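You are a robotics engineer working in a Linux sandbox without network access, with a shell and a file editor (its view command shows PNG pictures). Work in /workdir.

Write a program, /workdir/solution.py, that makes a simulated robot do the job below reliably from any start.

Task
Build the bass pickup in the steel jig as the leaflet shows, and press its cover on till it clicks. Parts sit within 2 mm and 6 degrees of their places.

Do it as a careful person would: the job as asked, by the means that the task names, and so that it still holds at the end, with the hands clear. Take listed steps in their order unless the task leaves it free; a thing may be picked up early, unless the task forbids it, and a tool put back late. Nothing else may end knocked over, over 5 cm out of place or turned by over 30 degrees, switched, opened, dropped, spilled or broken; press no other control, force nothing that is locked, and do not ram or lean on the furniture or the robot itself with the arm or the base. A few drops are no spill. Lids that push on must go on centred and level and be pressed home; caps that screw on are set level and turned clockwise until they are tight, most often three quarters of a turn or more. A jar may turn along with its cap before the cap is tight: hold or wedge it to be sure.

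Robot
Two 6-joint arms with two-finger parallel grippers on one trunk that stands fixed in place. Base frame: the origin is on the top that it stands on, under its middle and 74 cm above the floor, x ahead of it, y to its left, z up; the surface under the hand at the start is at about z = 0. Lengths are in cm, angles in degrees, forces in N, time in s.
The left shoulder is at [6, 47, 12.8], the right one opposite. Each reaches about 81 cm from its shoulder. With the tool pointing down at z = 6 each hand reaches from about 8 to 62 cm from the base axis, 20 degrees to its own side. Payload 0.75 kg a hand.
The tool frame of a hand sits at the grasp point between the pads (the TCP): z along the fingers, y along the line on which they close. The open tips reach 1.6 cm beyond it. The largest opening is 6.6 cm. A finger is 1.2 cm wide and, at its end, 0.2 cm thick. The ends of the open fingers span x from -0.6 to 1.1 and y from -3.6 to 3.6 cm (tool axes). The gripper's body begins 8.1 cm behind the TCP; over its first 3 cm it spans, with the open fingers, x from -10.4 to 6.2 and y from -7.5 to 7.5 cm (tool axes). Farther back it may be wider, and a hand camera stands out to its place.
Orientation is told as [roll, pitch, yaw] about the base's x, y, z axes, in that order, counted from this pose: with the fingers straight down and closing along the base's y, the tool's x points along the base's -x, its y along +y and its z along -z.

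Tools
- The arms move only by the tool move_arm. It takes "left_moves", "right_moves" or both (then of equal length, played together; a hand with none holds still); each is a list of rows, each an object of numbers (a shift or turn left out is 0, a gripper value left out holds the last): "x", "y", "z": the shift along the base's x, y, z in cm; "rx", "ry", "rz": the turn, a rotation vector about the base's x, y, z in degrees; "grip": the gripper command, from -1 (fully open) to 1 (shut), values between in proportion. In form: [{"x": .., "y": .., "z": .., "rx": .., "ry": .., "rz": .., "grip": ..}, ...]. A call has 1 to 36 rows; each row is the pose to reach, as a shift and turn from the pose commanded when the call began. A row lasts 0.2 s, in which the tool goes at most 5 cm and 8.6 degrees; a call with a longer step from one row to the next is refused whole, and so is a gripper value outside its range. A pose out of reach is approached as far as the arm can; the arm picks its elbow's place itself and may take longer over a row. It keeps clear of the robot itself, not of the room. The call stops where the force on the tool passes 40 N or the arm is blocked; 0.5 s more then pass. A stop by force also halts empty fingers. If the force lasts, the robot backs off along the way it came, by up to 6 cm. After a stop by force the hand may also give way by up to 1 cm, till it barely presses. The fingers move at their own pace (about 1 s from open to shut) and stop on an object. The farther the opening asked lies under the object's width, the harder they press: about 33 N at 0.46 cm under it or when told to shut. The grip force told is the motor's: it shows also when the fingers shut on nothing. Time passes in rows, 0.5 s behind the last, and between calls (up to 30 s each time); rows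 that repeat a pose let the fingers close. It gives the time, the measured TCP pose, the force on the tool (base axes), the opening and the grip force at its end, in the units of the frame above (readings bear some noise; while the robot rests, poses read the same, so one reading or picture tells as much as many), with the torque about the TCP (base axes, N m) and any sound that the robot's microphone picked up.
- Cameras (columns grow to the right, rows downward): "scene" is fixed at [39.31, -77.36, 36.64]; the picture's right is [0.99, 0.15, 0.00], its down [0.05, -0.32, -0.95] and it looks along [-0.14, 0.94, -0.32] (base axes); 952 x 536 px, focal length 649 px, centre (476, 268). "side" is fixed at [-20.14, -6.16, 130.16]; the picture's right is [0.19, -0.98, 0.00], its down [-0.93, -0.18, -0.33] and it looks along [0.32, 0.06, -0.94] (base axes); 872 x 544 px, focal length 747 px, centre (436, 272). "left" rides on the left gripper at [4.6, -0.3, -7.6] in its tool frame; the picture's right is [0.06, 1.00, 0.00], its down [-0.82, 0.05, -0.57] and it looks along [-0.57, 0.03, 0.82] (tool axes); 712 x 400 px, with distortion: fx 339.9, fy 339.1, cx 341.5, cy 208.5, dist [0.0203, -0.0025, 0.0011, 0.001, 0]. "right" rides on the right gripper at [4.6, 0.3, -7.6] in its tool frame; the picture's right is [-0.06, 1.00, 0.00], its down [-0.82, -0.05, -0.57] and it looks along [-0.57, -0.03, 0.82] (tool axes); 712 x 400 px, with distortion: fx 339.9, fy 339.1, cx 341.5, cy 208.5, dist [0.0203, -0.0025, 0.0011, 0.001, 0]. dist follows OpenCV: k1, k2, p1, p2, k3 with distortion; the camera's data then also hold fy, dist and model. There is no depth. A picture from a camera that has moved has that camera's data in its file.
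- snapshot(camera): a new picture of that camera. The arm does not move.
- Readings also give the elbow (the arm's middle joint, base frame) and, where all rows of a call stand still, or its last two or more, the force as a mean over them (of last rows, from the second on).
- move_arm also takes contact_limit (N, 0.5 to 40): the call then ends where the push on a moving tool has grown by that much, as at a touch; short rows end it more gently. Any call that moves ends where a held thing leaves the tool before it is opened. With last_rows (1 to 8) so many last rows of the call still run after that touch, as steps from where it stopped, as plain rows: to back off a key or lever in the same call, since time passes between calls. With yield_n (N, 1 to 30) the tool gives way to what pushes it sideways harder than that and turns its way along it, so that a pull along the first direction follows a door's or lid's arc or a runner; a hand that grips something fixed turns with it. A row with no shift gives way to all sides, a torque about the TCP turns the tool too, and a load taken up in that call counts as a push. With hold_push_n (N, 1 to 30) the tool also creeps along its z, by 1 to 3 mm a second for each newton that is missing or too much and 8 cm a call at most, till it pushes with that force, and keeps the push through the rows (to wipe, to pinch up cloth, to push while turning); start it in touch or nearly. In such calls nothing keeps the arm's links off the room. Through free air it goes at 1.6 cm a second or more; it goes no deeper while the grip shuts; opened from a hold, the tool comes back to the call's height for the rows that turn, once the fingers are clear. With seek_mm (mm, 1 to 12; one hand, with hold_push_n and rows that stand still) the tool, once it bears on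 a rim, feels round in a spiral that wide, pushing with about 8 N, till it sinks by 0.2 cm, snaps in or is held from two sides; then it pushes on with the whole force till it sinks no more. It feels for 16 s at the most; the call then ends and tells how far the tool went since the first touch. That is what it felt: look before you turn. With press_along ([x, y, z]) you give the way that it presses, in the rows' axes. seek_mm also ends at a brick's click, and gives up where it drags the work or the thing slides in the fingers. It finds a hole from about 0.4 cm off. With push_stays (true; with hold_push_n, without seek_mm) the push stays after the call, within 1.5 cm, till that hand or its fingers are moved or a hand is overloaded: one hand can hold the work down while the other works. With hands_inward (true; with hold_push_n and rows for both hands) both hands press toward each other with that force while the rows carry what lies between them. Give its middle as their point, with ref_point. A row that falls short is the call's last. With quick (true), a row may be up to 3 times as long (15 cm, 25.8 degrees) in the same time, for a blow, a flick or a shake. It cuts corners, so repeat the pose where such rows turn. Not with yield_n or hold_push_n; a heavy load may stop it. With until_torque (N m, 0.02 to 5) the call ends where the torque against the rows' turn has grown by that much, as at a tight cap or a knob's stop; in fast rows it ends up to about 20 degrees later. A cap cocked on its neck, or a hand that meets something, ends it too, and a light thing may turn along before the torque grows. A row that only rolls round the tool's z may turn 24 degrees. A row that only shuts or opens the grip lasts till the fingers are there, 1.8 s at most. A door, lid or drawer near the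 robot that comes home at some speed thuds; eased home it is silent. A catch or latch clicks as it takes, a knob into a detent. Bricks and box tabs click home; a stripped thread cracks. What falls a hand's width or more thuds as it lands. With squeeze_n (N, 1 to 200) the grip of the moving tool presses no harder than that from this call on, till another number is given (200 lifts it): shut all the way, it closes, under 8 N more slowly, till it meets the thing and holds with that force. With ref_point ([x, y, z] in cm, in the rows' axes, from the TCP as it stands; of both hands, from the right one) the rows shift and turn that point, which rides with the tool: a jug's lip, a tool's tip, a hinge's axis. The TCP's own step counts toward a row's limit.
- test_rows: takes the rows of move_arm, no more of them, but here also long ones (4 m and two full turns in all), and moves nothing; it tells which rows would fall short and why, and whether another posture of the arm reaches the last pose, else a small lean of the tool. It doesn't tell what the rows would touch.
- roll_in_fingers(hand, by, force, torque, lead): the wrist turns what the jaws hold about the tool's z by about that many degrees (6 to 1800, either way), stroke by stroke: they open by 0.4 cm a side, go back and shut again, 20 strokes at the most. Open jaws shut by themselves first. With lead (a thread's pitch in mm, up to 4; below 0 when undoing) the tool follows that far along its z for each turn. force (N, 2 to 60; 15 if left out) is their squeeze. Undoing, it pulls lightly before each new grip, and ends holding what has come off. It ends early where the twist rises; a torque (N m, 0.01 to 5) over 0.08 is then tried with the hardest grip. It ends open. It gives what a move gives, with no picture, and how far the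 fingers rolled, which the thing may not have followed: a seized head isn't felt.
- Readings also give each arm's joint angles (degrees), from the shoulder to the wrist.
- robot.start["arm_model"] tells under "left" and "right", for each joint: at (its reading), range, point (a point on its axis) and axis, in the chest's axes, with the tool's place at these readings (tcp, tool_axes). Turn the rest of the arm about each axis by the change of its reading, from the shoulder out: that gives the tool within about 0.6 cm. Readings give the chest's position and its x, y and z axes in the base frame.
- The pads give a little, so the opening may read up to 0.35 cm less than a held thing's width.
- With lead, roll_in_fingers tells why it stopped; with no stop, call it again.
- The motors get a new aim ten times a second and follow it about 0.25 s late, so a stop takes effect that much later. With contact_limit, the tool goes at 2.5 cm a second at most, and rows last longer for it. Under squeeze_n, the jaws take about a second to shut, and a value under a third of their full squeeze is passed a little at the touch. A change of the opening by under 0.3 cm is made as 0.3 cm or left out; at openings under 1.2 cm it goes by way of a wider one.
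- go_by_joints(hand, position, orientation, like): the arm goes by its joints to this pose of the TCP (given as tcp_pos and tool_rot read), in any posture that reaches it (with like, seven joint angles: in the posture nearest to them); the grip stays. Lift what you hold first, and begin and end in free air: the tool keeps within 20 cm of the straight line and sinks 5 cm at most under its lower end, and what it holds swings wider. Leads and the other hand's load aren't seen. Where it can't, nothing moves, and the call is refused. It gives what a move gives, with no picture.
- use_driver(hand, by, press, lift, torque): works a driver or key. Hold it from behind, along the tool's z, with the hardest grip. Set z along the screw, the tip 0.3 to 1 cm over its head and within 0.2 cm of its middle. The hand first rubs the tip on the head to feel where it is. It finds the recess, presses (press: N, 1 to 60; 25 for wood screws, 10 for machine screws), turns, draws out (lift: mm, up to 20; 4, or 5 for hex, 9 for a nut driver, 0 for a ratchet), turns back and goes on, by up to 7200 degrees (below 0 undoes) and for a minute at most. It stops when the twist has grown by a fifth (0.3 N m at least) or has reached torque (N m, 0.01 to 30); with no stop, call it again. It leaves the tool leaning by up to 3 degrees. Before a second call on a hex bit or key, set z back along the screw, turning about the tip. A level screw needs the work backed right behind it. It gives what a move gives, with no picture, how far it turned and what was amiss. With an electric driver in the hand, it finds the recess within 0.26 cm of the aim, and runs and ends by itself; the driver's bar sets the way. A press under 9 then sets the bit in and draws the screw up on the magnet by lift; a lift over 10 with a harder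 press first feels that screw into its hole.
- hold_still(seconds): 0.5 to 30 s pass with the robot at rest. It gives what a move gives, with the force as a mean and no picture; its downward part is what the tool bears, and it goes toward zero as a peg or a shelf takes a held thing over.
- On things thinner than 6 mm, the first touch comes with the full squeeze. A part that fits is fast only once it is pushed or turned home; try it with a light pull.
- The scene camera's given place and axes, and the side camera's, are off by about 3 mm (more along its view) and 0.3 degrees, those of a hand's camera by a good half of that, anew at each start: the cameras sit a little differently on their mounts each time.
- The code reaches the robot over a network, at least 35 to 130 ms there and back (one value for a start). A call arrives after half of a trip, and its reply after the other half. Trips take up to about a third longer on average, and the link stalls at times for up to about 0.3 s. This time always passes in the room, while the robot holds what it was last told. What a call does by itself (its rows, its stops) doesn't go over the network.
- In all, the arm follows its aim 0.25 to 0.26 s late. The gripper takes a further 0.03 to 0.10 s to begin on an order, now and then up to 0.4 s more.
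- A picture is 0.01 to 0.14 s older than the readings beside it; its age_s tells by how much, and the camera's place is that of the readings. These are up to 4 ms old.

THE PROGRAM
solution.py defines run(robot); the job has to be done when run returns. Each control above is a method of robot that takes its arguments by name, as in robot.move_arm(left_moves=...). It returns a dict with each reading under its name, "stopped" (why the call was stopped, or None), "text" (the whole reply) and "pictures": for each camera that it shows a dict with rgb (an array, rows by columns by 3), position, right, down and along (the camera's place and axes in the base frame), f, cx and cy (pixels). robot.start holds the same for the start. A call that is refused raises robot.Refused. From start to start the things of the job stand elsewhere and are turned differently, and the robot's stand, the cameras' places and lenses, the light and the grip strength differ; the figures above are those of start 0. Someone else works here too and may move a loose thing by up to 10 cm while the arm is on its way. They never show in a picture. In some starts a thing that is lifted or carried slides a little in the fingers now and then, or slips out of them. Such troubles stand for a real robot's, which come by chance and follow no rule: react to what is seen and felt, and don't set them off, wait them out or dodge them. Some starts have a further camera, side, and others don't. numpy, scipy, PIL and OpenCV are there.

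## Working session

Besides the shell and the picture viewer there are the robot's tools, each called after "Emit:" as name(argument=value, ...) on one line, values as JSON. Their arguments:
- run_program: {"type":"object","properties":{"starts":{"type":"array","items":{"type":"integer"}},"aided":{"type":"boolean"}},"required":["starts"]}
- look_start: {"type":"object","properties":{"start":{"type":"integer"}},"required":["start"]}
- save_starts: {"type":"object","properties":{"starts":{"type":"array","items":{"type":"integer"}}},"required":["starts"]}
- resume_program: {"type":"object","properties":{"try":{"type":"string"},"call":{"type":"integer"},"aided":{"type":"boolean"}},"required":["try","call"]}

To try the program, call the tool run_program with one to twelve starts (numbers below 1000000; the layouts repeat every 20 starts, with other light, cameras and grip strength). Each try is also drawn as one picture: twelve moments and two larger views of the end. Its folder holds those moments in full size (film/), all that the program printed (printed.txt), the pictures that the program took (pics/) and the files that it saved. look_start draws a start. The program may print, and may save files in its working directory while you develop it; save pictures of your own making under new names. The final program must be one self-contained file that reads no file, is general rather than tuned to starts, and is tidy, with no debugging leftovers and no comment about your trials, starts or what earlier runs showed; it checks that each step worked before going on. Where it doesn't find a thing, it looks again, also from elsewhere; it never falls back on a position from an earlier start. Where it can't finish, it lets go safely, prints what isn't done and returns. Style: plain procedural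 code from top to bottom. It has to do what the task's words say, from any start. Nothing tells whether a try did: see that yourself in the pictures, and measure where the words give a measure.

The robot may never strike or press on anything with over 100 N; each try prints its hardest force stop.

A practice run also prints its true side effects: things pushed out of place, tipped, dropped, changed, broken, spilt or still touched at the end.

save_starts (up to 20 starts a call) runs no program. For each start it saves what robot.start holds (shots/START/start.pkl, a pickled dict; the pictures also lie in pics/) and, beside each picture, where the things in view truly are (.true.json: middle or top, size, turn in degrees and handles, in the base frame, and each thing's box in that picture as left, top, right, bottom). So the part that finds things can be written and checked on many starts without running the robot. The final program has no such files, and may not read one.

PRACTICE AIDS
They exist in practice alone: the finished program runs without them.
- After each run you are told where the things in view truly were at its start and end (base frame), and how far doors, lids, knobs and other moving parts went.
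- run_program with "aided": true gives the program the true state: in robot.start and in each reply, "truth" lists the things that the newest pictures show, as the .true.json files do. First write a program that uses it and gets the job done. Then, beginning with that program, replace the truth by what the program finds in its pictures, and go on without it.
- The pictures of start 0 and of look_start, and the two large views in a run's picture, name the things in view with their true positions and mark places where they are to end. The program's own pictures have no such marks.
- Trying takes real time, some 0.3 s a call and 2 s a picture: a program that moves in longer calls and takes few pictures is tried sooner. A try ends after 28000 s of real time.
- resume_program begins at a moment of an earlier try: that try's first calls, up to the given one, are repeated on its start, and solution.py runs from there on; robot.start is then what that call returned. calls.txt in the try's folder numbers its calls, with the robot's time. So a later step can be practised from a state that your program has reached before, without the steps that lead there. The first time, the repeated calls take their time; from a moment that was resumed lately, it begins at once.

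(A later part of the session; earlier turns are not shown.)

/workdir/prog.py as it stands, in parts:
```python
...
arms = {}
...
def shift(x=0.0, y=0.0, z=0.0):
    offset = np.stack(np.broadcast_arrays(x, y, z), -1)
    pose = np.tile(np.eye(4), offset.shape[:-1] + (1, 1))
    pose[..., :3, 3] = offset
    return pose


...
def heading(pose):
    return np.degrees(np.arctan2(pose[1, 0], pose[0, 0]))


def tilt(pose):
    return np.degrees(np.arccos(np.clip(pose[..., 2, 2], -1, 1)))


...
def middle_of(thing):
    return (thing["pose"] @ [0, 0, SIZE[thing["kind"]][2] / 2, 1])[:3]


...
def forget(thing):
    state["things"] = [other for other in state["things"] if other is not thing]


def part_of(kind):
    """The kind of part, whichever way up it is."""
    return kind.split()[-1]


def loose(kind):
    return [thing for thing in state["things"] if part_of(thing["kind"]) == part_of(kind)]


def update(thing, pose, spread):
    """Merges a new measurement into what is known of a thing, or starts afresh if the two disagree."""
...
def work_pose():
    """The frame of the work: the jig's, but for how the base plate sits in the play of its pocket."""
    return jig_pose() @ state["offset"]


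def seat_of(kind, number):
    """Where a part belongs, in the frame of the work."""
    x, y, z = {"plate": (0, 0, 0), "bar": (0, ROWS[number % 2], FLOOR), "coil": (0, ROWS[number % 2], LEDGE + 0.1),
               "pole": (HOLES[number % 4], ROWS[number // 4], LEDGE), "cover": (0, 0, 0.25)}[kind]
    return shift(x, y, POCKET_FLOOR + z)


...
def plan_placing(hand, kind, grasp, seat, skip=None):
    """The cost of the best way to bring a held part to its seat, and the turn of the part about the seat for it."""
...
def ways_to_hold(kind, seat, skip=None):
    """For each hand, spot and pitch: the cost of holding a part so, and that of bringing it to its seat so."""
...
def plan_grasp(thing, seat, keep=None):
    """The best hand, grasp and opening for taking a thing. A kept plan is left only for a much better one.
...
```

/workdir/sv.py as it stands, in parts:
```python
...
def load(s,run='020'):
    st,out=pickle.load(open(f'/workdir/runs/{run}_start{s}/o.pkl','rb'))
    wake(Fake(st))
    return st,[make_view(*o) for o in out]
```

View /workdir/tmp/last.png

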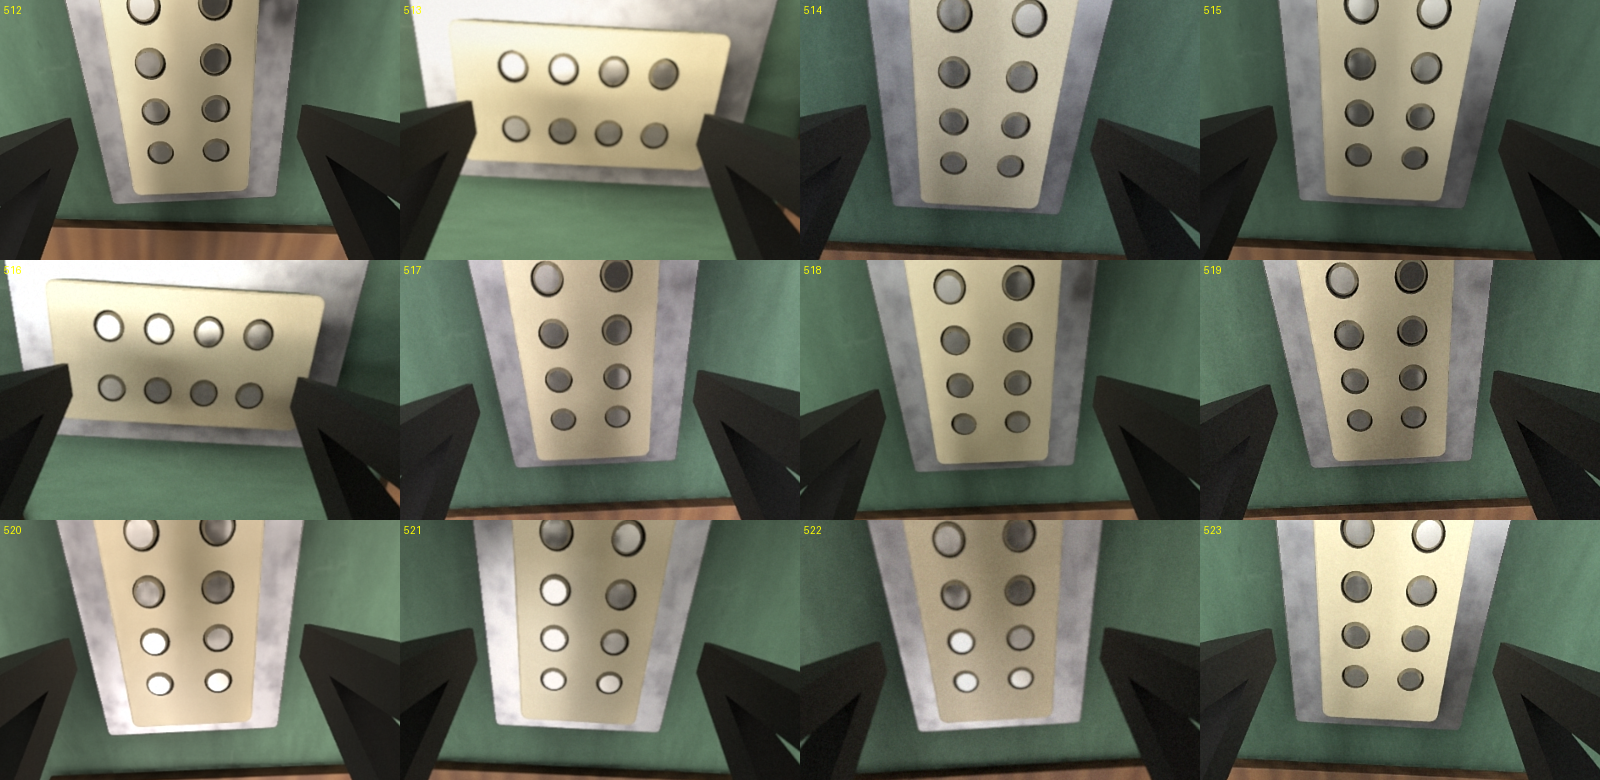

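```bash
cd /workdir; cat parts/p5_planning.py
```

```text
# ---------------------------------------------------------------- planning

GRIP_DEPTH = {"plate": 0.45, "bar": 0.36, "coil": 0.4, "upright coil": 0.8, "upturned coil": 0.8, "pole": 0.55,
              "lying pole": 0.72, "cover": 0.9}
# The places along a part at which it may be pinched, with the cost of each.
GRIP_SPOTS = {"plate": {-4.0: 0, 4.0: 0.5}, "bar": {0.0: 0, -0.8: 0.8, 0.8: 0.8},
              "coil": {-1.0: 0, 0.5: 0.2, -2.5: 0.5, 2.5: 0.9}, "upright coil": {0.0: 0, -2.0: 0.3, 2.0: 0.3},
              "upturned coil": {3.5: 0, 0.0: 0.1, -2.0: 0.3}, "pole": {0.0: 0},
              "lying pole": {0.0: 0, -0.3: 0.2, 0.3: 0.2, -0.55: 0.5, 0.55: 0.5},
              "cover": {-3.2: 0, -1.0: 1.0, 1.0: 1.2, 3.2: 1.2}}
GAP_TO_TAKE, GAP_TO_LET_GO = 1.1, 0.5
# A part that has to be raised on its end is taken at this spot, with the hand leaning far over.
RAISING_SPOT, RAISING_PITCH = {"lying pole": 0.0, "upturned coil": 3.5}, 36
PITCHES = {"pole": [*range(-32, 33, 8), 36, 40], **dict.fromkeys(RAISING_SPOT, [-24, -12, 0, 12, 24, RAISING_PITCH])}
DETOUR = 4
POCKET_FLOOR = 1.75


def work_pose():
    """The frame of the work: the jig's, but for how the base plate sits in the play of its pocket."""
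    return jig_pose() @ state["offset"]


def seat_of(kind, number):
    """Where a part belongs, in the frame of the work."""
    x, y, z = {"plate": (0, 0, 0), "bar": (0, ROWS[number % 2], FLOOR), "coil": (0, ROWS[number % 2], LEDGE + 0.1),
               "pole": (HOLES[number % 4], ROWS[number // 4], LEDGE), "cover": (0, 0, 0.25)}[kind]
    return shift(x, y, POCKET_FLOOR + z)


def gripper_points(opening):
    """Points on the fingers, and on the rest of the gripper, in the tool frame."""
    up, across, outer, side = grid([0, 0.4, 0.8, 1.3, 2, 3, 4.5], [0, 0.5, 1], [0, 1], [1, -1])
    fingers = np.c_[(1 - across) * (TIP_BACK[0] - 0.42 * up) + across * (TIP_FRONT[0] + 0.2 * up),
                    side * (opening / 2 + outer * (0.22 + 0.42 * up)), 1.6 - up]
    corners = ((2.9, opening / 2 + 3.2, -4), (-2.5, opening / 2 + 3.2, -4), (3, 7.5, -8.1), (-4.3, 7.5, -8.1),
               (-7, 5, -8.6), (-10.5, 4, -9.1), (-11.4, 4, -11.8), (5.3, 2.5, -7.4), (6.2, 2.5, -8.7),
               (4, 3, -23), (-4, 3, -23))
    return fingers, np.array([(x, y, z) for x, half, z in corners for y in np.linspace(-half, half, int(half) + 1)])


def obstacles(skip=None):
    """Everything on the table but one thing, as poses with boxes."""
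    boxes = [(pose, block(0, 0, *half - 0.25, -1, BOARD)) for pose, half in state["boards"]]
    if "jig" in state:
        boxes.append((jig_pose(), block(0, 0, 7.2, 4.5, -1, 2)))
    posed = [(thing["kind"], thing["pose"]) for thing in state["things"] if thing is not skip]
    for kind, pose in posed + [(kind, work_pose() @ seat_of(kind, number)) for kind, number in state["built"]]:
        boxes += [(pose, box) for box in MODELS[kind]["blocks"]]
    return boxes


def before_leaflet(points):
    return (state["leaflet"][0] + LEAFLET_LEAN * points[..., 2] - points[..., 0]) / np.hypot(1, LEAFLET_LEAN)


def room_at(points, skip=None, reach=2):
    """How far points are from the things on the table, as far as that is within reach."""
    beside = np.maximum(state["leaflet"][1] - points[..., 1], points[..., 1] - state["leaflet"][2])
    room = np.minimum(np.maximum(before_leaflet(points), beside) - 0.5, np.hypot(points[..., 0], points[..., 1]) - 5.5)
    low, high = points.reshape(-1, 3).min(0), points.reshape(-1, 3).max(0)
    for pose, box in obstacles(skip):
        corners = apply(pose, block_corners(np.array(box)))
        if np.all(corners.min(0) < high + reach) and np.all(corners.max(0) > low - reach):
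            local = apply(invert(pose), points)
            room = np.minimum(room, np.maximum(box[:3] - local, local - box[3:]).max(-1))
    return room


def room_around(tools, opening, skip=None):
    """How much free room the gripper has at each of some poses."""
    fingers, rest = gripper_points(opening)
    points = apply(tools, np.vstack([fingers, rest]))
    room = np.minimum(points[..., 2], room_at(points, skip))
    return np.minimum(room[..., :len(fingers)].min(-1), room[..., len(fingers):].min(-1) - 0.7)


def room_at_foot(hand, q, opening):
    """How far the gripper stays from the zone round its arm's foot that the robot keeps clear."""
    room, folded = np.full(len(q), np.inf), q[:, 2] > 132
    points = apply(forward(hand, q[folded]), np.vstack(gripper_points(opening)))
    radius, height = np.hypot(points[..., 0] - 6, points[..., 1] - 47 * SIDE[hand]), points[..., 2]
    room[folded] = np.minimum(np.maximum(radius - 10.8, height - 8.4), np.maximum(radius - 4.3, height - 15)).min(-1)
    return room


def posture_cost(hand, tools, opening=WIDEST):
    """Grows as the arm nears its limits at a pose or just above it, and is endless beyond them."""
    cost = 0
    for lift in (0, 2.5):
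        q = joints_for(hand, shift(z=lift) @ tools)
        room = (np.minimum(q - JOINT_LOW, JOINT_HIGH - q) / [2.5, 8, 28, 20, 8, 10])
        at_foot = (room_at_foot(hand, q * (room.min(-1, keepdims=True) > 0), opening) + 0.3) / 2.2
        strain = (np.clip(1 - np.c_[room, at_foot], 0, 1) ** 2) @ [1, 1, 1, 1, 1, 1, 4]
        cost = cost + np.where((room.min(-1) > 0) & (at_foot > 0), strain, np.inf)
        for refused in arms[hand]["refused"]:
            cost = cost + 3 * np.exp(-np.square((q - refused) / [8, 10, 10, 20, 12, 30]).sum(-1))
    return cost


def crowding_cost(room):
    return np.where(room > 0.06, np.clip(1 - room / 0.7, 0, 1) ** 2 * 2, np.inf)


def spins(kind):
    return np.arange(0, 360, 15 if kind == "pole" else 180)


def grasp_pose(kind, spin, spot, pitch, roll):
    """The tool's pose in the frame of the part that it pinches."""
    height = (SIZE[kind][2] - GRIP_DEPTH[kind]
              + 0.35 * (abs(np.sin(np.radians(pitch))) - SIZE[kind][1] * abs(np.sin(np.radians(roll)))))
    return turn(2, spin) @ shift(spot, 0, height) @ turn(0, roll) @ turn(1, pitch) @ TOOL_DOWN @ shift(*-PINCH)


def plan_placing(hand, kind, grasp, seat, skip=None):
    """The cost of the best way to bring a held part to its seat, and the turn of the part about the seat for it."""
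    spin, lean = grid(spins(kind), [0] if kind == "pole" else [0, 2.5, 5])
    level = shift(*-seat[:3, 3]) @ seat
    turns = invert(level) @ turn(1, lean) @ level @ turn(2, spin)
    tools = seat @ turns @ grasp
    room = room_around(shift(z=0.7) @ tools, SIZE[kind][1] + GAP_TO_LET_GO, skip)
    cost = posture_cost(hand, tools) + 0.3 * crowding_cost(room) + (lean / 3.5) ** 2
    if kind == "pole":
        cost += 0.4 * (tools[:, :3, 1] @ seat[:3, 0]) ** 2
    return cost.min(), turns[cost.argmin()]


def ways_to_hold(kind, seat, skip=None):
    """For each hand, spot and pitch: the cost of holding a part so, and that of bringing it to its seat so."""
    ways = {}
    for hand in SIDE:
        for spot, cost in GRIP_SPOTS[kind].items():
            for pitch in PITCHES.get(kind, range(-32, 33, 8)):
                holding = cost + ((pitch - (8 if kind == "pole" else 2)) / 26) ** 2
                if kind in NEEDED:
                    placing = plan_placing(hand, kind, grasp_pose(kind, 0, spot, pitch, 0), seat, skip)[0]
                    ways[hand, spot, pitch] = holding, placing
                elif pitch != RAISING_PITCH or spot == RAISING_SPOT[kind]:
                    ways[hand, spot, pitch] = -1.5 if pitch == RAISING_PITCH else holding, 0
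    return ways


def plan_grasp(thing, seat, keep=None):
    """The best hand, grasp and opening for taking a thing. A kept plan is left only for a much better one.

    A grasp that does not get the part to its seat costs the detour of putting it down and taking it anew.
    """
    kind, plans = thing["kind"], []
    ways = ways_to_hold(kind, seat, thing)
    detour = min(placing for _, placing in ways.values()) + DETOUR
    openings = np.minimum(SIZE[kind][1] + np.array([GAP_TO_TAKE, 0.6, 0]), WIDEST)
    for hand in SIDE:
        options = np.array([(*way[1:], holding + min(placing, detour))
                            for way, (holding, placing) in ways.items() if way[0] == hand])
        spin, option, roll = grid(spins(kind), range(len(options)), [0] if "pole" in kind else range(-20, 21, 5))
        spot, pitch, cost = options[option].T
        grasps = grasp_pose(kind, spin, spot, pitch, roll)
        tools = thing["pose"] @ grasps
        wide, narrow, shut = (room_around(tools, opening, thing) for opening in openings)
        crowding = np.array([crowding_cost(np.minimum(wide, shut)), crowding_cost(np.minimum(narrow, shut)) + 1.5])
        cost = (cost + (roll / 6.5) ** 2 + crowding.min(0) + posture_cost(hand, tools, openings[0])
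                + 0.4 * (hand != state["working"]) + 0.5 * (tools[:, 1, 3] * SIDE[hand] < -20))
        if keep and keep[0] == hand:
            cost -= 0.8 * np.exp(-(np.linalg.norm(to_twist(invert(keep[1]) @ tools)[:, 3:], axis=1) / 0.25) ** 2)
        best = cost.argmin()
        plans.append((cost[best], hand, grasps[best], openings[crowding[:, best].argmin()]))
    cost, *plan = min(plans, key=lambda plan: plan[0])
    if not np.isfinite(cost):
        raise Trouble("neither hand can take the %s where it lies" % kind)
    return plan


def holding_cost(kind, hand, tools):
    """The cost of having a hand at each of some poses by a part on the table."""
    cost = np.where(tools[:, 1, 3] * SIDE[hand] > -18, posture_cost(hand, tools), np.inf)
    near = np.isfinite(cost)
    if near.any():
        cost[near] += crowding_cost(room_around(shift(z=0.3) @ tools[near], SIZE[kind][1] + GAP_TO_TAKE) - 0.3)
    return cost


def clear_place(hand, kind, grasp, later=None):
    """The best pose on the bare table for a held part, if it is to be taken again with a later hand and grasp.

    That grasp has to work even if the part turns a little as it is let go. Places that were tried are shunned.
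    """
    x, y, yaw = grid(np.arange(9, 50, 2.0), np.arange(-40, 44, 2.0), np.arange(0, 360, 30))
    poses, here = shift(x, y) @ turn(2, yaw), tool_now(hand)
    underside = np.stack(grid(np.linspace(-0.5, 0.5, 7), [-0.5, 0, 0.5], [0]), 1) * SIZE[kind]
    room = room_at(apply(poses, underside), reach=99).min(-1)
    cost = np.clip(1 - room / 4, 0, 1) + np.hypot(x - here[0, 3], y - here[1, 3]) / 30
    cost += sum(0.8 * (np.hypot(x - place[0], y - place[1]) < 3) for place in state["tried"])
    poses, cost = (values[on_table(x, y) & (room > 1.3)] for values in (poses, cost))
    cost += holding_cost(kind, hand, poses @ grasp)
    poses, cost = (values[np.isfinite(cost)] for values in (poses, cost))
    if not len(cost):
        raise Trouble("there is no room to put the %s down" % kind)
    if later:
        taking = [holding_cost(kind, later[0], poses @ spin @ later[1]) for spin in turn(2, [-6, 6, 174, 186])]
        cost += np.minimum(np.maximum(*taking[:2]), np.maximum(*taking[2:])).clip(0, 12)
    return poses[cost.argmin()]


def raised(tools, points):
    """The poses lifted until the gripper and its load pass over the table's things and clear of the leaflet."""
    tops = [apply(pose, block_corners(np.array(box)))[:, 2].max() for pose, box in obstacles()]
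    points = apply(tools, points)
    lift = np.maximum(max(tops + [3.4]) + 1 - points[..., 2],
                      (1.2 - before_leaflet(points)) * np.hypot(1, LEAFLET_LEAN) / LEAFLET_LEAN)
    return shift(z=np.clip(lift.max(-1), 0, 22)) @ tools


def within_limits(q):
    return np.clip(q, JOINT_LOW, JOINT_HIGH)


def steps_up(low, high):
    """The poses on the way from a low pose up to a high one."""
    rise = (high - low)[:3, 3]
    return [shift(*rise * share) @ low for share in (0.15, 0.5, 0.85) if rise[2] > 0.5]


def route(hand, goal, opening=None, load=None):
    """The joint readings that lift the tool, take it across and lower it to a pose."""
    points = np.vstack(gripper_points(max(opening or 0, read_opening(hand))) + (() if load is None else (load,)))
    start = tool_now(hand)
    ends = within_limits(joints_for(hand, raised(np.array([start, goal]), points)))
    length = np.linalg.norm(to_twist(invert(start) @ goal)[:3])
    count = int(max(length / 3.8, abs(ends[1] - ends[0]).max() / 6)) + 2
    across = raised(tool_pose(hand, np.linspace(*ends, count + 1)), points)
    poses = [*steps_up(start, across[0]), *across, *steps_up(goal, across[-1])[::-1], goal]
    return within_limits(joints_for(hand, np.array(poses)))


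def travel(hand, goal, opening=None, load=None):
    """Takes the tool to a pose. On a way that leads close by the arm's foot, the fingers open only at the end."""
    path = route(hand, goal, opening, load)
    late = opening and opening > read_opening(hand) + 0.3 and room_at_foot(hand, path, opening).min() < 1
    follow(hand, path, None if late else opening, learn=0.3)
    if late:
        set_opening(hand, opening)


def viewpoint(x, y, z, pitch, yaw=0):
    return shift(x, y, z) @ turn(2, yaw) @ turn(1, pitch) @ TOOL_DOWN


def park(hand):
    travel(hand, viewpoint(20, 41 * SIDE[hand], 22, 20))


def take_turn(hand):
    """Makes room for one hand by parking the other."""
    if state["working"] != hand:
        park(state["working"])
    state["working"] = hand
```

```bash
cd /workdir; cat parts/p1_geometry.py | sed -n 1,185p; cat parts/p2_motion.py
```

```text
"""Builds the bass pickup in its jig: base plate, two bars, two coils, eight poles, cover.

Lengths are in cm. A pose is a 4 x 4 matrix. A part's frame sits in the middle of its
underside, with x along its length and z up.
"""
import cv2
import numpy as np
from scipy.spatial.transform import Rotation

SIDE = {"left": 1, "right": -1}
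TOOL_DOWN = np.diag([-1.0, 1.0, -1.0, 1.0])
UPPER_ARM, FOREARM, HAND, ELBOW_SET = 30.594, 30.0, 20.0, 11.31

state = {}
arms = {}


class Trouble(Exception):
    """A step did not go as planned."""


# ---------------------------------------------------------------- poses

def turn(axis, degrees):
    """Poses turned about axis 0, 1 or 2."""
    angle = np.radians(degrees)
    pose = np.tile(np.eye(4), np.shape(angle) + (1, 1))
    i, j = (axis + 1) % 3, (axis + 2) % 3
    pose[..., i, i] = pose[..., j, j] = np.cos(angle)
    pose[..., j, i] = np.sin(angle)
    pose[..., i, j] = -np.sin(angle)
    return pose


def shift(x=0.0, y=0.0, z=0.0):
    offset = np.stack(np.broadcast_arrays(x, y, z), -1)
    pose = np.tile(np.eye(4), offset.shape[:-1] + (1, 1))
    pose[..., :3, 3] = offset
    return pose


def invert(pose):
    return np.linalg.inv(pose)


def apply(pose, points):
    return np.asarray(points) @ np.swapaxes(pose[..., :3, :3], -1, -2) + pose[..., None, :3, 3]


def from_twist(twist):
    """The pose for a shift and a rotation vector (radians)."""
    pose = shift(*twist[:3])
    pose[:3, :3] = cv2.Rodrigues(np.array(twist[3:], float))[0]
    return pose


def to_twist(pose):
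    return np.concatenate([pose[..., :3, 3], Rotation.from_matrix(pose[..., :3, :3]).as_rotvec()], -1)


def heading(pose):
    return np.degrees(np.arctan2(pose[1, 0], pose[0, 0]))


def tilt(pose):
    return np.degrees(np.arccos(np.clip(pose[..., 2, 2], -1, 1)))


def unit(vector):
    return vector / (np.linalg.norm(vector, axis=-1, keepdims=True) + 1e-12)


def grid(*axes):
    return [a.ravel() for a in np.meshgrid(*axes, indexing="ij")]


# ---------------------------------------------------------------- arm model

def shoulder(hand):
    return shift(6, 47 * SIDE[hand], 12.8)


def forward(hand, q):
    """The tool pose that six joint angles give on an ideal arm."""
    q, sign = np.moveaxis(q, -1, 0), -SIDE[hand]
    return (shoulder(hand) @ turn(2, sign * q[0]) @ turn(1, q[1] + ELBOW_SET) @ shift(z=UPPER_ARM)
            @ turn(1, q[2] - ELBOW_SET) @ shift(z=FOREARM) @ turn(2, sign * q[3]) @ turn(1, q[4])
            @ turn(2, sign * q[5]) @ shift(z=HAND))


def backward(hand, tool):
    """The joint angles of an ideal arm for a tool pose."""
    x, y, z = np.moveaxis(tool[..., :3, 3] - HAND * tool[..., :3, 2] - shoulder(hand)[:3, 3], -1, 0)
    bend = np.arccos(np.clip((x * x + y * y + z * z - UPPER_ARM ** 2 - FOREARM ** 2)
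                             / (2 * UPPER_ARM * FOREARM), -1, 1))
    lean = np.arctan2(np.hypot(x, y), z) - np.arctan2(FOREARM * np.sin(bend), UPPER_ARM + FOREARM * np.cos(bend))
    waist, lean, bend = np.degrees([np.arctan2(y, x), lean, bend])
    wrist = turn(1, -lean - bend) @ turn(2, -waist) @ tool
    roll, spin = np.degrees([np.arctan2(wrist[..., 1, 2], wrist[..., 0, 2]),
                             np.arctan2(wrist[..., 2, 1], -wrist[..., 2, 0])])
    sign = -SIDE[hand]
    return np.stack([sign * waist, lean - ELBOW_SET, bend + ELBOW_SET, sign * roll, tilt(wrist), sign * spin], -1)


def weight_load(q):
    """How hard the arm's own weight loads the shoulder and the elbow (about 1 at work)."""
    elbow = np.sin(np.radians(q[..., 1] + q[..., 2]))
    return np.stack([0.92 * np.sin(np.radians(q[..., 1] + ELBOW_SET)) + 0.6 * elbow, elbow], -1)


# What is unknown about each arm, with its likely size: six joint offsets and the bending of
# two joints (degrees), then the twists of the arm's foot and of its camera.
ARM_DOUBT = np.array([2, 1, 1, 3, 2, 4, 0.5, 0.5,
                      0.15, 0.15, 0.15, 0.002, 0.002, 0.002,
                      0.2, 0.2, 0.35, 0.004, 0.004, 0.004])


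def joint_error(q, errors):
    error = errors[:6] + np.zeros_like(q)
    error[..., 1:3] += errors[6:8] * (weight_load(q) - 1)
    return error


def foot_error(hand, errors):
    return shoulder(hand) @ from_twist(errors[8:14]) @ invert(shoulder(hand))


def tool_pose(hand, q, errors=None):
    """Where the tool truly is when the joints read q."""
    errors = arms[hand]["errors"] if errors is None else errors
    return foot_error(hand, errors) @ forward(hand, q + joint_error(q, errors))


def joints_for(hand, tool):
    """What the joints read when the tool truly is at this pose."""
    errors = arms[hand]["errors"]
    q = backward(hand, invert(foot_error(hand, errors)) @ tool)
    return q - joint_error(q - errors[:6], errors)


def camera_mount(hand, errors=None):
    errors = arms[hand]["errors"] if errors is None else errors
    return arms[hand]["mount"] @ from_twist(errors[14:])


def camera_pose(view):
    return tool_pose(view["hand"], view["q"]) @ camera_mount(view["hand"])


def jig_pose(place=None):
    x, y, yaw = state["jig"] if place is None else place
    return shift(x, y) @ turn(2, yaw)


def sighting_misses(values):
    """How far each sighting is, in its own doubt, from what a guess of the jig's place and the arms' errors gives."""
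    misses = []
    for hand, errors in zip(SIDE, values[3:].reshape(2, -1)):
        to_camera = invert(camera_mount(hand, errors))
        for seen, weight in arms[hand]["finger sightings"]:
            misses.append(weight @ to_twist(invert(seen) @ to_camera))
        if arms[hand]["jig sightings"]:
            q, seen, weight = (np.array(column) for column in zip(*arms[hand]["jig sightings"]))
            expected = to_camera @ invert(tool_pose(hand, q, errors)) @ jig_pose(values[:3])
            misses.append((weight @ to_twist(invert(seen) @ expected)[..., None])[..., 0])
    return np.vstack(misses)


def calibrate():
    """Updates the jig's place and the errors of both arms, trusting a sighting the less the worse it fits."""
    values = np.concatenate([state["jig"]] + [arms[hand]["errors"] for hand in SIDE])
    scale = np.concatenate([[30, 30, 100], ARM_DOUBT, ARM_DOUBT])
    for _ in range(2):
        misses = sighting_misses(values).ravel()
        slope = np.array([sighting_misses(values + step).ravel() - misses for step in np.diag(scale * 1e-5)]) / 1e-5
        astray, step = np.append([0, 0, 0], values[3:]) / scale, np.zeros(len(values))
        for _ in range(6):
            trust = np.repeat((1 + np.square(misses - step @ slope).reshape(-1, 6).sum(1) / 40) ** -0.5, 6)
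            step = np.linalg.solve(slope * trust @ slope.T + np.eye(len(values)), slope * trust @ misses + astray)
        values = values - scale * step
    state["jig"] = values[:3]
    for hand, errors in zip(SIDE, values[3:].reshape(2, -1)):
        arms[hand]["errors"] = errors


# ---------------------------------------------------------------- motion

WIDEST = 6.6
SHOULDER = 1
JOINT_LOW = np.array([-65, -90, 24, -150, 12, -172])
JOINT_HIGH = np.array([76.4, 66, 170, 150, 123, 172])
FARTHEST_LOW, FARTHEST_HIGH = JOINT_LOW - 4, JOINT_HIGH + [0.4, 2, 4, 4, 2, 2]


def read_pose(hand):
    reply = state["reply"]
    pose = shift(*reply[hand + "_tcp_pos"])
    pose[:3, :3] = Rotation.from_euler("xyz", reply[hand + "_tool_rot"], degrees=True).as_matrix()
    return pose @ TOOL_DOWN


def read_joints(hand):
    return backward(hand, read_pose(hand))


def read_opening(hand):
    return state["reply"][hand + "_gripper_width"]


def tool_now(hand):
    return tool_pose(hand, read_joints(hand))


def slack(q):
    """The command lead that just bears the arm's weight, and the further lead that friction takes up."""
    load = weight_load(q)[0]
    return np.array([0, -0.95 * load, -0.4, 0, 0, 0]), np.array([0.03, 0.45 + 0.5 * abs(load), 0.12, 0, 0, 0])


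def as_row(start, pose):
    step = np.concatenate([pose[:3, 3] - start[:3, 3], np.degrees(to_twist(pose @ invert(start))[3:])])
    return dict(zip(("x", "y", "z", "rx", "ry", "rz"), map(float, step)))


def set_command(hand, q):
    """Commands the arm outright to q, close to where it stands, after which its commanded pose is known."""
    robot, pose = state["robot"], forward(hand, q)
    angles = Rotation.from_matrix((pose @ TOOL_DOWN)[:3, :3]).as_euler("xyz", degrees=True)
    try:
        state["reply"] = robot.go_by_joints(hand=hand, position=pose[:3, 3].tolist(), orientation=angles.tolist())
    except robot.Refused as refusal:
        print(refusal)
    arms[hand].update(command=q, lead=np.zeros(6), way=np.zeros(6))


def back_off(hand):
    """Lifts the hand a little after a call that left its commanded pose unknown."""
    state["reply"] = state["robot"].move_arm(**{hand + "_moves": [{"z": z} for z in (1.0, 2.5, 4.0, 4.0)]})
    q = np.clip(read_joints(hand), JOINT_LOW, JOINT_HIGH - 1)
    set_command(hand, q + slack(q)[0])


def send(hand, commands, opening=None, **options):
    """Plays joint commands as rows of tool poses."""
    arm, poses = arms[hand], []
    start, last = forward(hand, arm["command"]), arm["command"]
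    for command in np.minimum(commands, FARTHEST_HIGH + 0.15):
        path = forward(hand, np.linspace(last, command, 13))
        step = np.linalg.norm(to_twist(invert(path[:-1]) @ path[1:]).reshape(-1, 2, 3), axis=2)
        count = int(12 * (step / [4.5, 0.125]).max()) + 1
        poses += list(forward(hand, np.linspace(last, command, count + 1)[1:]))
        last = command
    while poses:
        rows = []
        for pose in poses[:36]:
            row = as_row(start, pose)
            if np.linalg.norm([row["rx"], row["ry"], row["rz"]]) > 80:
                break
            rows.append(row if opening is None else dict(row, grip=float(1 - 2 * min(opening, WIDEST) / WIDEST)))
        reply = state["reply"] = state["robot"].move_arm(**{hand + "_moves": rows}, **options)
        start, poses = poses[len(rows) - 1], poses[len(rows):]
        if reply["stopped"] or "out of reach" in reply["text"] or \
                np.linalg.norm(read_pose(hand)[:3, 3] - start[:3, 3]) > 4:
            arm["refused"].append(read_joints(hand))
            back_off(hand)
            raise Trouble("the %s arm was stopped: %s" % (hand, reply["stopped"] or "it fell short"))
    arm["command"] = last


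def follow(hand, path, opening=None, learn=0.5):
    """Moves through joint readings, leading each joint by its sag and friction.

    The move ends with a small shake of the shoulder's command, which lets the joints come to
    rest close to their aim. What they still miss is added to the lead.
    """
    arm, last, commands = arms[hand], read_joints(hand), []
    for q in path:
        arm["way"] = np.where(abs(q - last) > 0.02, np.sign(q - last), arm["way"] * [1, 0, 1, 1, 1, 1])
        sag, friction = slack(q)
        way = arm["way"][1]
        lead = sag + arm["lead"] + arm["way"] * friction + [0, arm["shoulder lead"][way], 0, 0, 0, 0]
        if way and not commands:
            commands.append(last + lead)
        commands.append(q + lead)
        last = q
    rest, shake = commands[-1].copy(), np.array([0, 0.4, 0, 0, 0, 0])
    rest[1] = last[1] + sag[1]
    commands = commands + commands[-1:] if way else commands[:-1]
    send(hand, commands + [rest - shake, rest + shake, rest], opening)
    miss = learn * np.clip(last - read_joints(hand), -0.5, 0.5)
    arm["lead"] = np.clip(arm["lead"] + miss * [1, 0, 1, 1, 1, 1], -0.8, 0.8)
    if way:
        arm["shoulder lead"][way] = np.clip(arm["shoulder lead"][way] + miss[1], -1, 1)


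def reachable(q):
    return np.all((q > FARTHEST_LOW) & (q < FARTHEST_HIGH), -1)


def glide(hand, goal, opening=None, pace=1.5, learn=0.5):
    """Moves the tool along a straight line and slows down toward its end."""
    start = tool_now(hand)
    twist = to_twist(invert(start) @ goal)
    count = int(max(np.linalg.norm(twist[:3]) / pace, np.linalg.norm(twist[3:]) / 0.08)) + 2
    shares = 1 - (1 - np.arange(1, count + 1) / count) ** 1.6
    path = joints_for(hand, np.array([start @ from_twist(twist * share) for share in shares]))
    if not reachable(path[-1]):
        raise Trouble("the %s arm cannot reach there" % hand)
    follow(hand, np.clip(path, FARTHEST_LOW, FARTHEST_HIGH), opening, learn)


def gap(tools, tool, point):
    """How far a point that rides with the tool, and the tool's turn, are from where other poses put them."""
    moved = (tools - tool) @ np.append(point, 1)
    return np.concatenate([moved[..., :3], to_twist(tools @ invert(tool))[..., 3:]], -1)


def joint_step(hand, goal, point, still=()):
    """The turns of all but some still joints that bring a point of the tool to where the goal pose puts it."""
    q, weight = read_joints(hand), np.array([1, 1, 0.6, 2, 2, 4])
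    tool, moves = tool_pose(hand, q), np.delete(np.eye(6), still, 0)
    slope = gap(tool_pose(hand, q + 0.01 * moves), tool, point) / 0.01 * weight
    return np.linalg.lstsq(slope.T, gap(goal, tool, point) * weight, rcond=None)[0] @ moves


def creep(hand, step, rows=1, learn=0):
    """Turns the joints by a small step, keeping the lead that they have now."""
    q, arm = read_joints(hand), arms[hand]
    sag, friction = slack(q)
    arm["lead"] = np.clip((arm["command"] - q - sag - arm["way"] * friction) * [1, 0, 1, 1, 1, 1], -0.8, 0.8)
    follow(hand, np.minimum(np.linspace(q, q + step, rows + 1)[1:], FARTHEST_HIGH), learn=learn)


def settle(hand, goal, point, across, upright, tries=2):
    """Creeps until a point that rides with the tool is where the goal pose puts it.

    Small errors are left to the light joints, since the shoulder sticks. Returns the miss.
    """
    for attempt in range(tries + 1):
        miss = gap(goal, tool_now(hand), point)
        if attempt == tries or (np.hypot(*miss[:2]) + 3 * max(abs(miss[5]) - 0.004, 0) < across
                                and abs(miss[2]) < upright and np.hypot(*miss[3:5]) < 0.025):
            return miss
        step = joint_step(hand, goal, point)
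        if abs(step[SHOULDER]) < 0.3:
            step = joint_step(hand, goal, point, [SHOULDER]) * (0.6 if np.linalg.norm(miss[:3]) < 0.12 else 0.8)
        creep(hand, np.clip(step, -3, 3), learn=0.5 if step[SHOULDER] else 0)


def dip(hand, goal, learn=0.0):
    """Lowers the tool straight down to a pose, with each joint led by what it needs while it slides that way."""
    if joints_for(hand, goal)[SHOULDER] < read_joints(hand)[SHOULDER] - 0.15:
        glide(hand, shift(z=0.6) @ goal)
    arm, depth = arms[hand], max(tool_now(hand)[2, 3] - goal[2, 3], 0)
    path = joints_for(hand, shift(z=np.linspace(depth, 0, int(depth / 0.25) + 2)) @ goal)
    if not reachable(path[-1]):
        raise Trouble("the %s arm cannot reach there" % hand)
    sag, friction = slack(path[-1])
    arm["way"] = np.sign(path[-1] - read_joints(hand))
    lead = sag + friction * [arm["way"][0], 1, 1, 0, 0, 0] + arm["dip lead"]
    send(hand, [*path, path[-1]] + lead)
    arm["dip lead"] = np.clip(arm["dip lead"] + learn * np.clip(path[-1] - read_joints(hand), -0.4, 0.4), -0.8, 0.8)


def set_opening(hand, opening, rows=4, **options):
    send(hand, [arms[hand]["command"]] * rows, opening, **options)


def wake(robot):
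    """Sets up what is known at the outset and takes command of both arms."""
    state.clear()
    state.update(robot=robot, reply=robot.start, working="left", things=[], built=[], boards=[], tried=[],
                 offset=np.eye(4), leaflet=(MAP_X[-1], MAP_Y[0], MAP_Y[-1]))
    for hand in SIDE:
        arms[hand] = {"errors": np.zeros(len(ARM_DOUBT)), "shoulder lead": {-1: -0.2, 0: 0.0, 1: -0.1},
                      "dip lead": np.array([0, -0.14, 0.33, 0.07, -0.21, -0.08]),
                      "mount": invert(read_pose(hand)) @ picture_pose(robot.start["pictures"][hand]),
                      "finger sightings": [], "jig sightings": [], "refused": [],
                      "table tone": np.array([-0.24, -0.2, 4.7])}
    for hand in SIDE:
        q = read_joints(hand)
        set_command(hand, q + slack(q)[0])
```

```bash
cd /workdir; cat > t92.py <<'E'
import sys,glob,pickle,copy,numpy as np,prog as P
np.set_printoptions(suppress=True,precision=1,linewidth=200)
lay={}
for d in sorted(glob.glob('runs/0[5-6]*_start*')):
    n=int(d[5:8]);s=int(d.split('start')[1])
    if n in(64,68,69): continue
    c=sorted(glob.glob(d+'/ck_*.pkl'),key=lambda x:int(x.split('ck_')[1][:-4]))
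    if not c: continue
    st,ar=pickle.load(open(c[0],'rb'))
    if st['built'] or len(st['things'])!=14 or len(st['boards'])!=2: continue
    lay[s%20]=(st,ar,d)
pickle.dump(lay,open('tmp/lay.pkl','wb'))
for k in sorted(lay):
    st=lay[k][0];print(k,st['jig'],np.array(st['leaflet']),[ (p[:2,3]-st['jig'][:2],round(P.heading(p))) for p,h in st['boards']])
rel={}
for k in lay:
    st=lay[k][0]
    for t in st['things']: rel.setdefault(P.part_of(t['kind']),[]).append([*(P.middle_of(t)[:2]-st['jig'][:2]),*P.middle_of(t)[:2],P.tilt(t['pose'])])
for k,v in rel.items():
    v=np.array(v);print(k,len(v),'rel',v[:,:2].min(0),v[:,:2].max(0),'abs',v[:,2:4].min(0),v[:,2:4].max(0),'tilts',np.sort(v[:,4])[-5:])
E
python3 t92.py
```

```text
0 [29.7  3.1 89.5] [ 47.8 -19.8  25.2] [(array([ 2.2, 20.4]), 90), (array([  2.6, -20.6]), 89)]
1 [25.   7.8 90.4] [ 43.2 -24.5  35.2] [(array([ 2.5, 20. ]), 85), (array([  2.1, -20.6]), 90)]
2 [30.2  3.  89.8] [ 48.2 -19.8  25.2] [(array([ 1.9, 20.6]), 0), (array([  1.9, -20.5]), 90)]
3 [19.6  2.9 89.4] [ 37.5 -20.   25. ] [(array([ 2.3, 20.6]), 90), (array([  3. , -19.7]), 88)]
4 [20.4  2.6 89.5] [ 37.2 -19.   25.5] [(array([ 2.2, 20.6]), 90), (array([  0.3, -20.1]), 85)]
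5 [30.5 -2.2 89.2] [ 48.8 -25.2  18.8] [(array([ 2.1, 20.4]), 88), (array([  1.6, -20.5]), 90)]
6 [15.1 -1.9 89.6] [ 33.  -24.   20.2] [(array([ 2.6, 18.7]), 1), (array([  2.2, -19.6]), 1)]
7 [29.4  8.  89.3] [ 48.  -20.5  24.8] [(array([ 2.2, 20.5]), 90), (array([  2.3, -20.2]), 87)]
8 [30.6  8.1 89.7] [ 49.5 -16.5  27.8] [(array([ 2.1, 20.6]), 90), (array([  1.8, -20.6]), 90)]
9 [24.7 -1.9 90.3] [ 42.8 -23.8  20.5] [(array([ 1.9, 20.6]), 1), (array([  2.2, -20.5]), 90)]
10 [34.8  7.9 90.2] [ 53.2 -13.2  30. ] [(array([ 2.3, 19.2]), 89), (array([  2.7, -18.8]), 6)]
11 [30.2  2.7 89.5] [ 49.  -13.   31.2] [(array([ 2.2, 20.6]), 89), (array([  1.8, -20.5]), 89)]
12 [24.9  2.7 89.5] [ 42.8 -20.   25. ] [(array([ 2.9, 18.7]), 84), (array([  1.7, -20.5]), 89)]
13 [15.1  7.9 89.9] [ 33.2 -10.8  33.2] [(array([ 2.8, 19.6]), 2), (array([  1.9, -20.3]), 90)]
14 [29.8 13.1 90.3] [47.5 -8.2 35.8] [(array([ 1.7, 20.5]), 0), (array([  2.1, -20.6]), 90)]
15 [25.5  8.  89.6] [ 43.5 -14.2  29.8] [(array([ 2.1, 20.5]), 90), (array([  1.9, -20.7]), 0)]
16 [14.8  3.2 90. ] [ 32.8 -18.2  25. ] [(array([ 2. , 20.3]), 90), (array([  2.6, -18.6]), 4)]
17 [20.1  3.1 90.3] [ 38.  -18.2  24.8] [(array([ 2. , 20.5]), 0), (array([  2.1, -20.5]), 90)]
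18 [24.6 -1.9 90.5] [ 42.5 -23.5  20.5] [(array([ 1.9, 20.5]), 90), (array([  2.1, -20.5]), 90)]
cover 19 rel [  3.8 -28.8] [ 13.7 -11.6] abs [ 23.4 -28.1] [42.4 -8.5] tilts [2.9 3.9 7.1 8.5 9.5]
plate 19 rel [-6.4 11.1] [15.  29.2] abs [18.5  9.7] [47.5 34.5] tilts [ 8.5 11.5 18.  18.5 19.7]
coil 38 rel [-10.9  10.8] [15.3 30. ] abs [14.5 10.9] [44.5 43.1] tilts [17.9 18.9 22.5 27.6 32.9]
bar 38 rel [-8.  18.7] [-2.3 20.9] abs [ 7.1 16.7] [31.9 33.7] tilts [0.1 0.1 0.1 0.1 0.1]
pole 152 rel [-18.  -35.5] [ 15.5 -10.3] abs [  0.8 -35.4] [49.3  1.7] tilts [0. 0. 0. 0. 0.]
```

```bash
cd /workdir; nproc; cat > t93.py <<'E'
import os;os.environ['OMP_NUM_THREADS']='1';os.environ['OPENBLAS_NUM_THREADS']='1'
import sys,glob,pickle,copy,numpy as np,prog as P,multiprocessing as mp,time
np.set_printoptions(suppress=True,precision=1,linewidth=200)
lay=pickle.load(open('tmp/lay.pkl','rb'))
def one(a):
    k,jx,jy=a
    st,ar,_=copy.deepcopy(lay[k]);S=P.state;S.clear();S.update({'tried':[],**st});P.arms.clear();P.arms.update(ar)
    for h in ar: ar[h]['refused']=[]
    d=np.array([jx,jy])-S['jig'][:2];T=P.shift(*d)
    S['jig']=S['jig']+[*d,0];S['boards']=[(T@p,h) for p,h in S['boards']];S['leaflet']=tuple(np.array(S['leaflet'])+[d[0],d[1],d[1]])
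    for t in S['things']: t['pose']=T@t['pose']
    out=[]
    for kind,n in P.STEPS:
        seat=P.work_pose()@P.seat_of(kind,n);got=None
        for t in sorted(P.loose(kind),key=lambda t:(t['kind']!=kind,-t['merit'])):
            try: plan=P.plan_grasp(t,seat);got=t;break
            except P.Trouble: pass
        if got is None:
            got=P.loose(kind)[0];out.append(('TAKE',got['kind'],P.middle_of(got).round(1).tolist(),round(P.heading(got['pose']))))
        elif got['kind']==kind:
            ways=P.ways_to_hold(kind,seat,got);best=min(p for _,p in ways.values())
            if not np.isfinite(best): out.append(('SEAT',kind,n))
            elif P.plan_placing(plan[0],kind,plan[1],seat,got)[0]>best+P.DETOUR+1: out.append(('regrasp',kind))
        P.forget(got);S['built'].append((kind,n))
    return a,out
if __name__=='__main__':
    rng=np.random.default_rng(0)
    A=[(k,x,y) for x in (15,20,25,30,35) for y in (-2,3,8,13) for k in rng.choice(sorted(lay),8,replace=False).tolist()]
    t=time.time()
    with mp.Pool(int(sys.argv[1])) as p: R=p.map(one,A,1)
    pickle.dump(R,open('tmp/mix.pkl','wb'));print(time.time()-t)
    for a,o in R:
        bad=[x for x in o if x[0]!='regrasp']
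        if bad: print(a,bad)
    import collections
    print(collections.Counter((a[1:],x[1]) for a,o in R for x in o if x[0]=='regrasp'))
E
timeout 570 python3 t93.py $(nproc)
```

```text
2
```

```bash
cd /workdir; python3 - <<'E'
import re
s=open('t93.py').read()
s=s[:s.index("if __name__")]+'''if __name__=='__main__':
    rng=np.random.default_rng(0)
    A=[(int(rng.choice(sorted(lay))),x,y) for r in range(6) for x in (15,35,20,30,25) for y in (-2,13,3,8) if x in(15,35) or y in(-2,13) or r<1]
    t=time.time()
    with mp.Pool(2) as p:
        for a,o in p.imap(one,A,1): print(round(time.time()-t),a,o,flush=True)
'''
open('t93.py','w').write(s)
E
nohup python3 t93.py > tmp/mix.txt 2>&1 &
sleep 420; cat tmp/mix.txt
```

```text
11 (16, 15, -2) [('TAKE', 'pole', [10.0, -37.5, 0.9], 0)]
11 (12, 15, 13) [('TAKE', 'plate', [8.6, 41.8, 1.4], 175), ('TAKE', 'pole', [-0.1, -7.9, 0.9], 0), ('TAKE', 'lying pole', [3.4, 2.3, 0.5], 174), ('TAKE', 'lying pole', [12.0, 2.0, 0.5], 84)]
20 (9, 15, 3) []
20 (5, 15, 8) [('regrasp', 'cover')]
29 (5, 35, -2) []
30 (0, 35, 13) []
37 (1, 35, 3) []
38 (0, 35, 8) []
45 (3, 20, -2) []
47 (15, 20, 13) []
53 (12, 20, 3) []
56 (17, 20, 8) []
62 (9, 30, -2) []
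64 (11, 30, 13) []
71 (18, 30, 3) []
73 (13, 30, 8) []
79 (12, 25, -2) []
81 (10, 25, 13) [('TAKE', 'coil', [16.9, 42.5, 1.2], 63), ('TAKE', 'lying pole', [15.1, 2.2, 0.5], 93)]
87 (10, 25, 3) []
90 (17, 25, 8) []
96 (5, 15, -2) []
101 (15, 15, 13) [('TAKE', 'pole', [4.5, -0.3, 1.8], 0), ('TAKE', 'lying pole', [3.2, -9.6, 0.5], 174)]
105 (12, 15, 3) [('TAKE', 'lying pole', [3.4, -7.7, 0.5], 174), ('TAKE', 'lying pole', [12.0, -8.0, 0.5], 84)]
110 (0, 15, 8) []
113 (7, 35, -2) []
120 (16, 35, 13) []
123 (10, 35, 3) []
130 (0, 35, 8) []
133 (14, 20, -2) []
138 (13, 20, 13) []
143 (16, 30, -2) []
148 (3, 30, 13) []
153 (1, 25, -2) []
159 (16, 25, 13) []
164 (0, 15, -2) [('TAKE', 'pole', [3.4, -37.3, 0.9], 0)]
168 (10, 15, 13) [('TAKE', 'coil', [6.9, 42.5, 1.2], 63), ('TAKE', 'lying pole', [5.1, 2.2, 0.5], 93)]
174 (1, 15, 3) []
178 (5, 15, 8) [('regrasp', 'cover')]
184 (9, 35, -2) []
188 (8, 35, 13) []
193 (7, 35, 3) []
198 (0, 35, 8) []
204 (0, 20, -2) [('TAKE', 'pole', [8.4, -37.3, 0.9], 0)]
208 (2, 20, 13) []
215 (0, 30, -2) []
218 (12, 30, 13) []
225 (9, 25, -2) []
228 (12, 25, 13) []
236 (4, 15, -2) []
238 (11, 15, 13) [('TAKE', 'coil', [4.1, 43.0, 1.2], 1), ('TAKE', 'pole', [-0.5, -13.5, 0.9], 0)]
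246 (14, 15, 3) []
248 (7, 15, 8) [('TAKE', 'lying pole', [3.5, -17.8, 0.5], 174)]
257 (8, 35, -2) []
259 (18, 35, 13) []
267 (15, 35, 3) []
269 (18, 35, 8) []
277 (7, 20, -2) []
278 (13, 20, 13) []
287 (18, 30, -2) []
288 (12, 30, 13) []
298 (15, 25, -2) []
298 (13, 25, 13) []
306 (13, 15, -2) []
307 (7, 15, 13) [('TAKE', 'pole', [-0.2, -12.5, 0.9], 0), ('TAKE', 'lying pole', [3.5, -12.8, 0.5], 174)]
316 (16, 15, 3) []
317 (2, 15, 8) [('regrasp', 'cover')]
325 (10, 35, -2) []
325 (13, 35, 13) []
333 (16, 35, 3) []
334 (9, 35, 8) []
344 (7, 20, -2) []
345 (5, 20, 13) []
355 (8, 30, -2) []
355 (9, 30, 13) []
363 (13, 25, -2) []
366 (16, 25, 13) []
374 (1, 15, -2) [('regrasp', 'coil')]
379 (17, 15, 13) [('TAKE', 'coil', [13.0, 41.9, 1.8], 7), ('TAKE', 'pole', [3.6, -4.1, 0.9], 0)]
383 (10, 15, 3) [('TAKE', 'lying pole', [5.1, -7.8, 0.5], 93)]
388 (6, 15, 8) []
392 (12, 35, -2) []
397 (10, 35, 13) []
402 (4, 35, 3) []
406 (6, 35, 8) []
411 (13, 20, -2) []
417 (11, 20, 13) [('TAKE', 'coil', [9.1, 43.0, 1.2], 1)]
```

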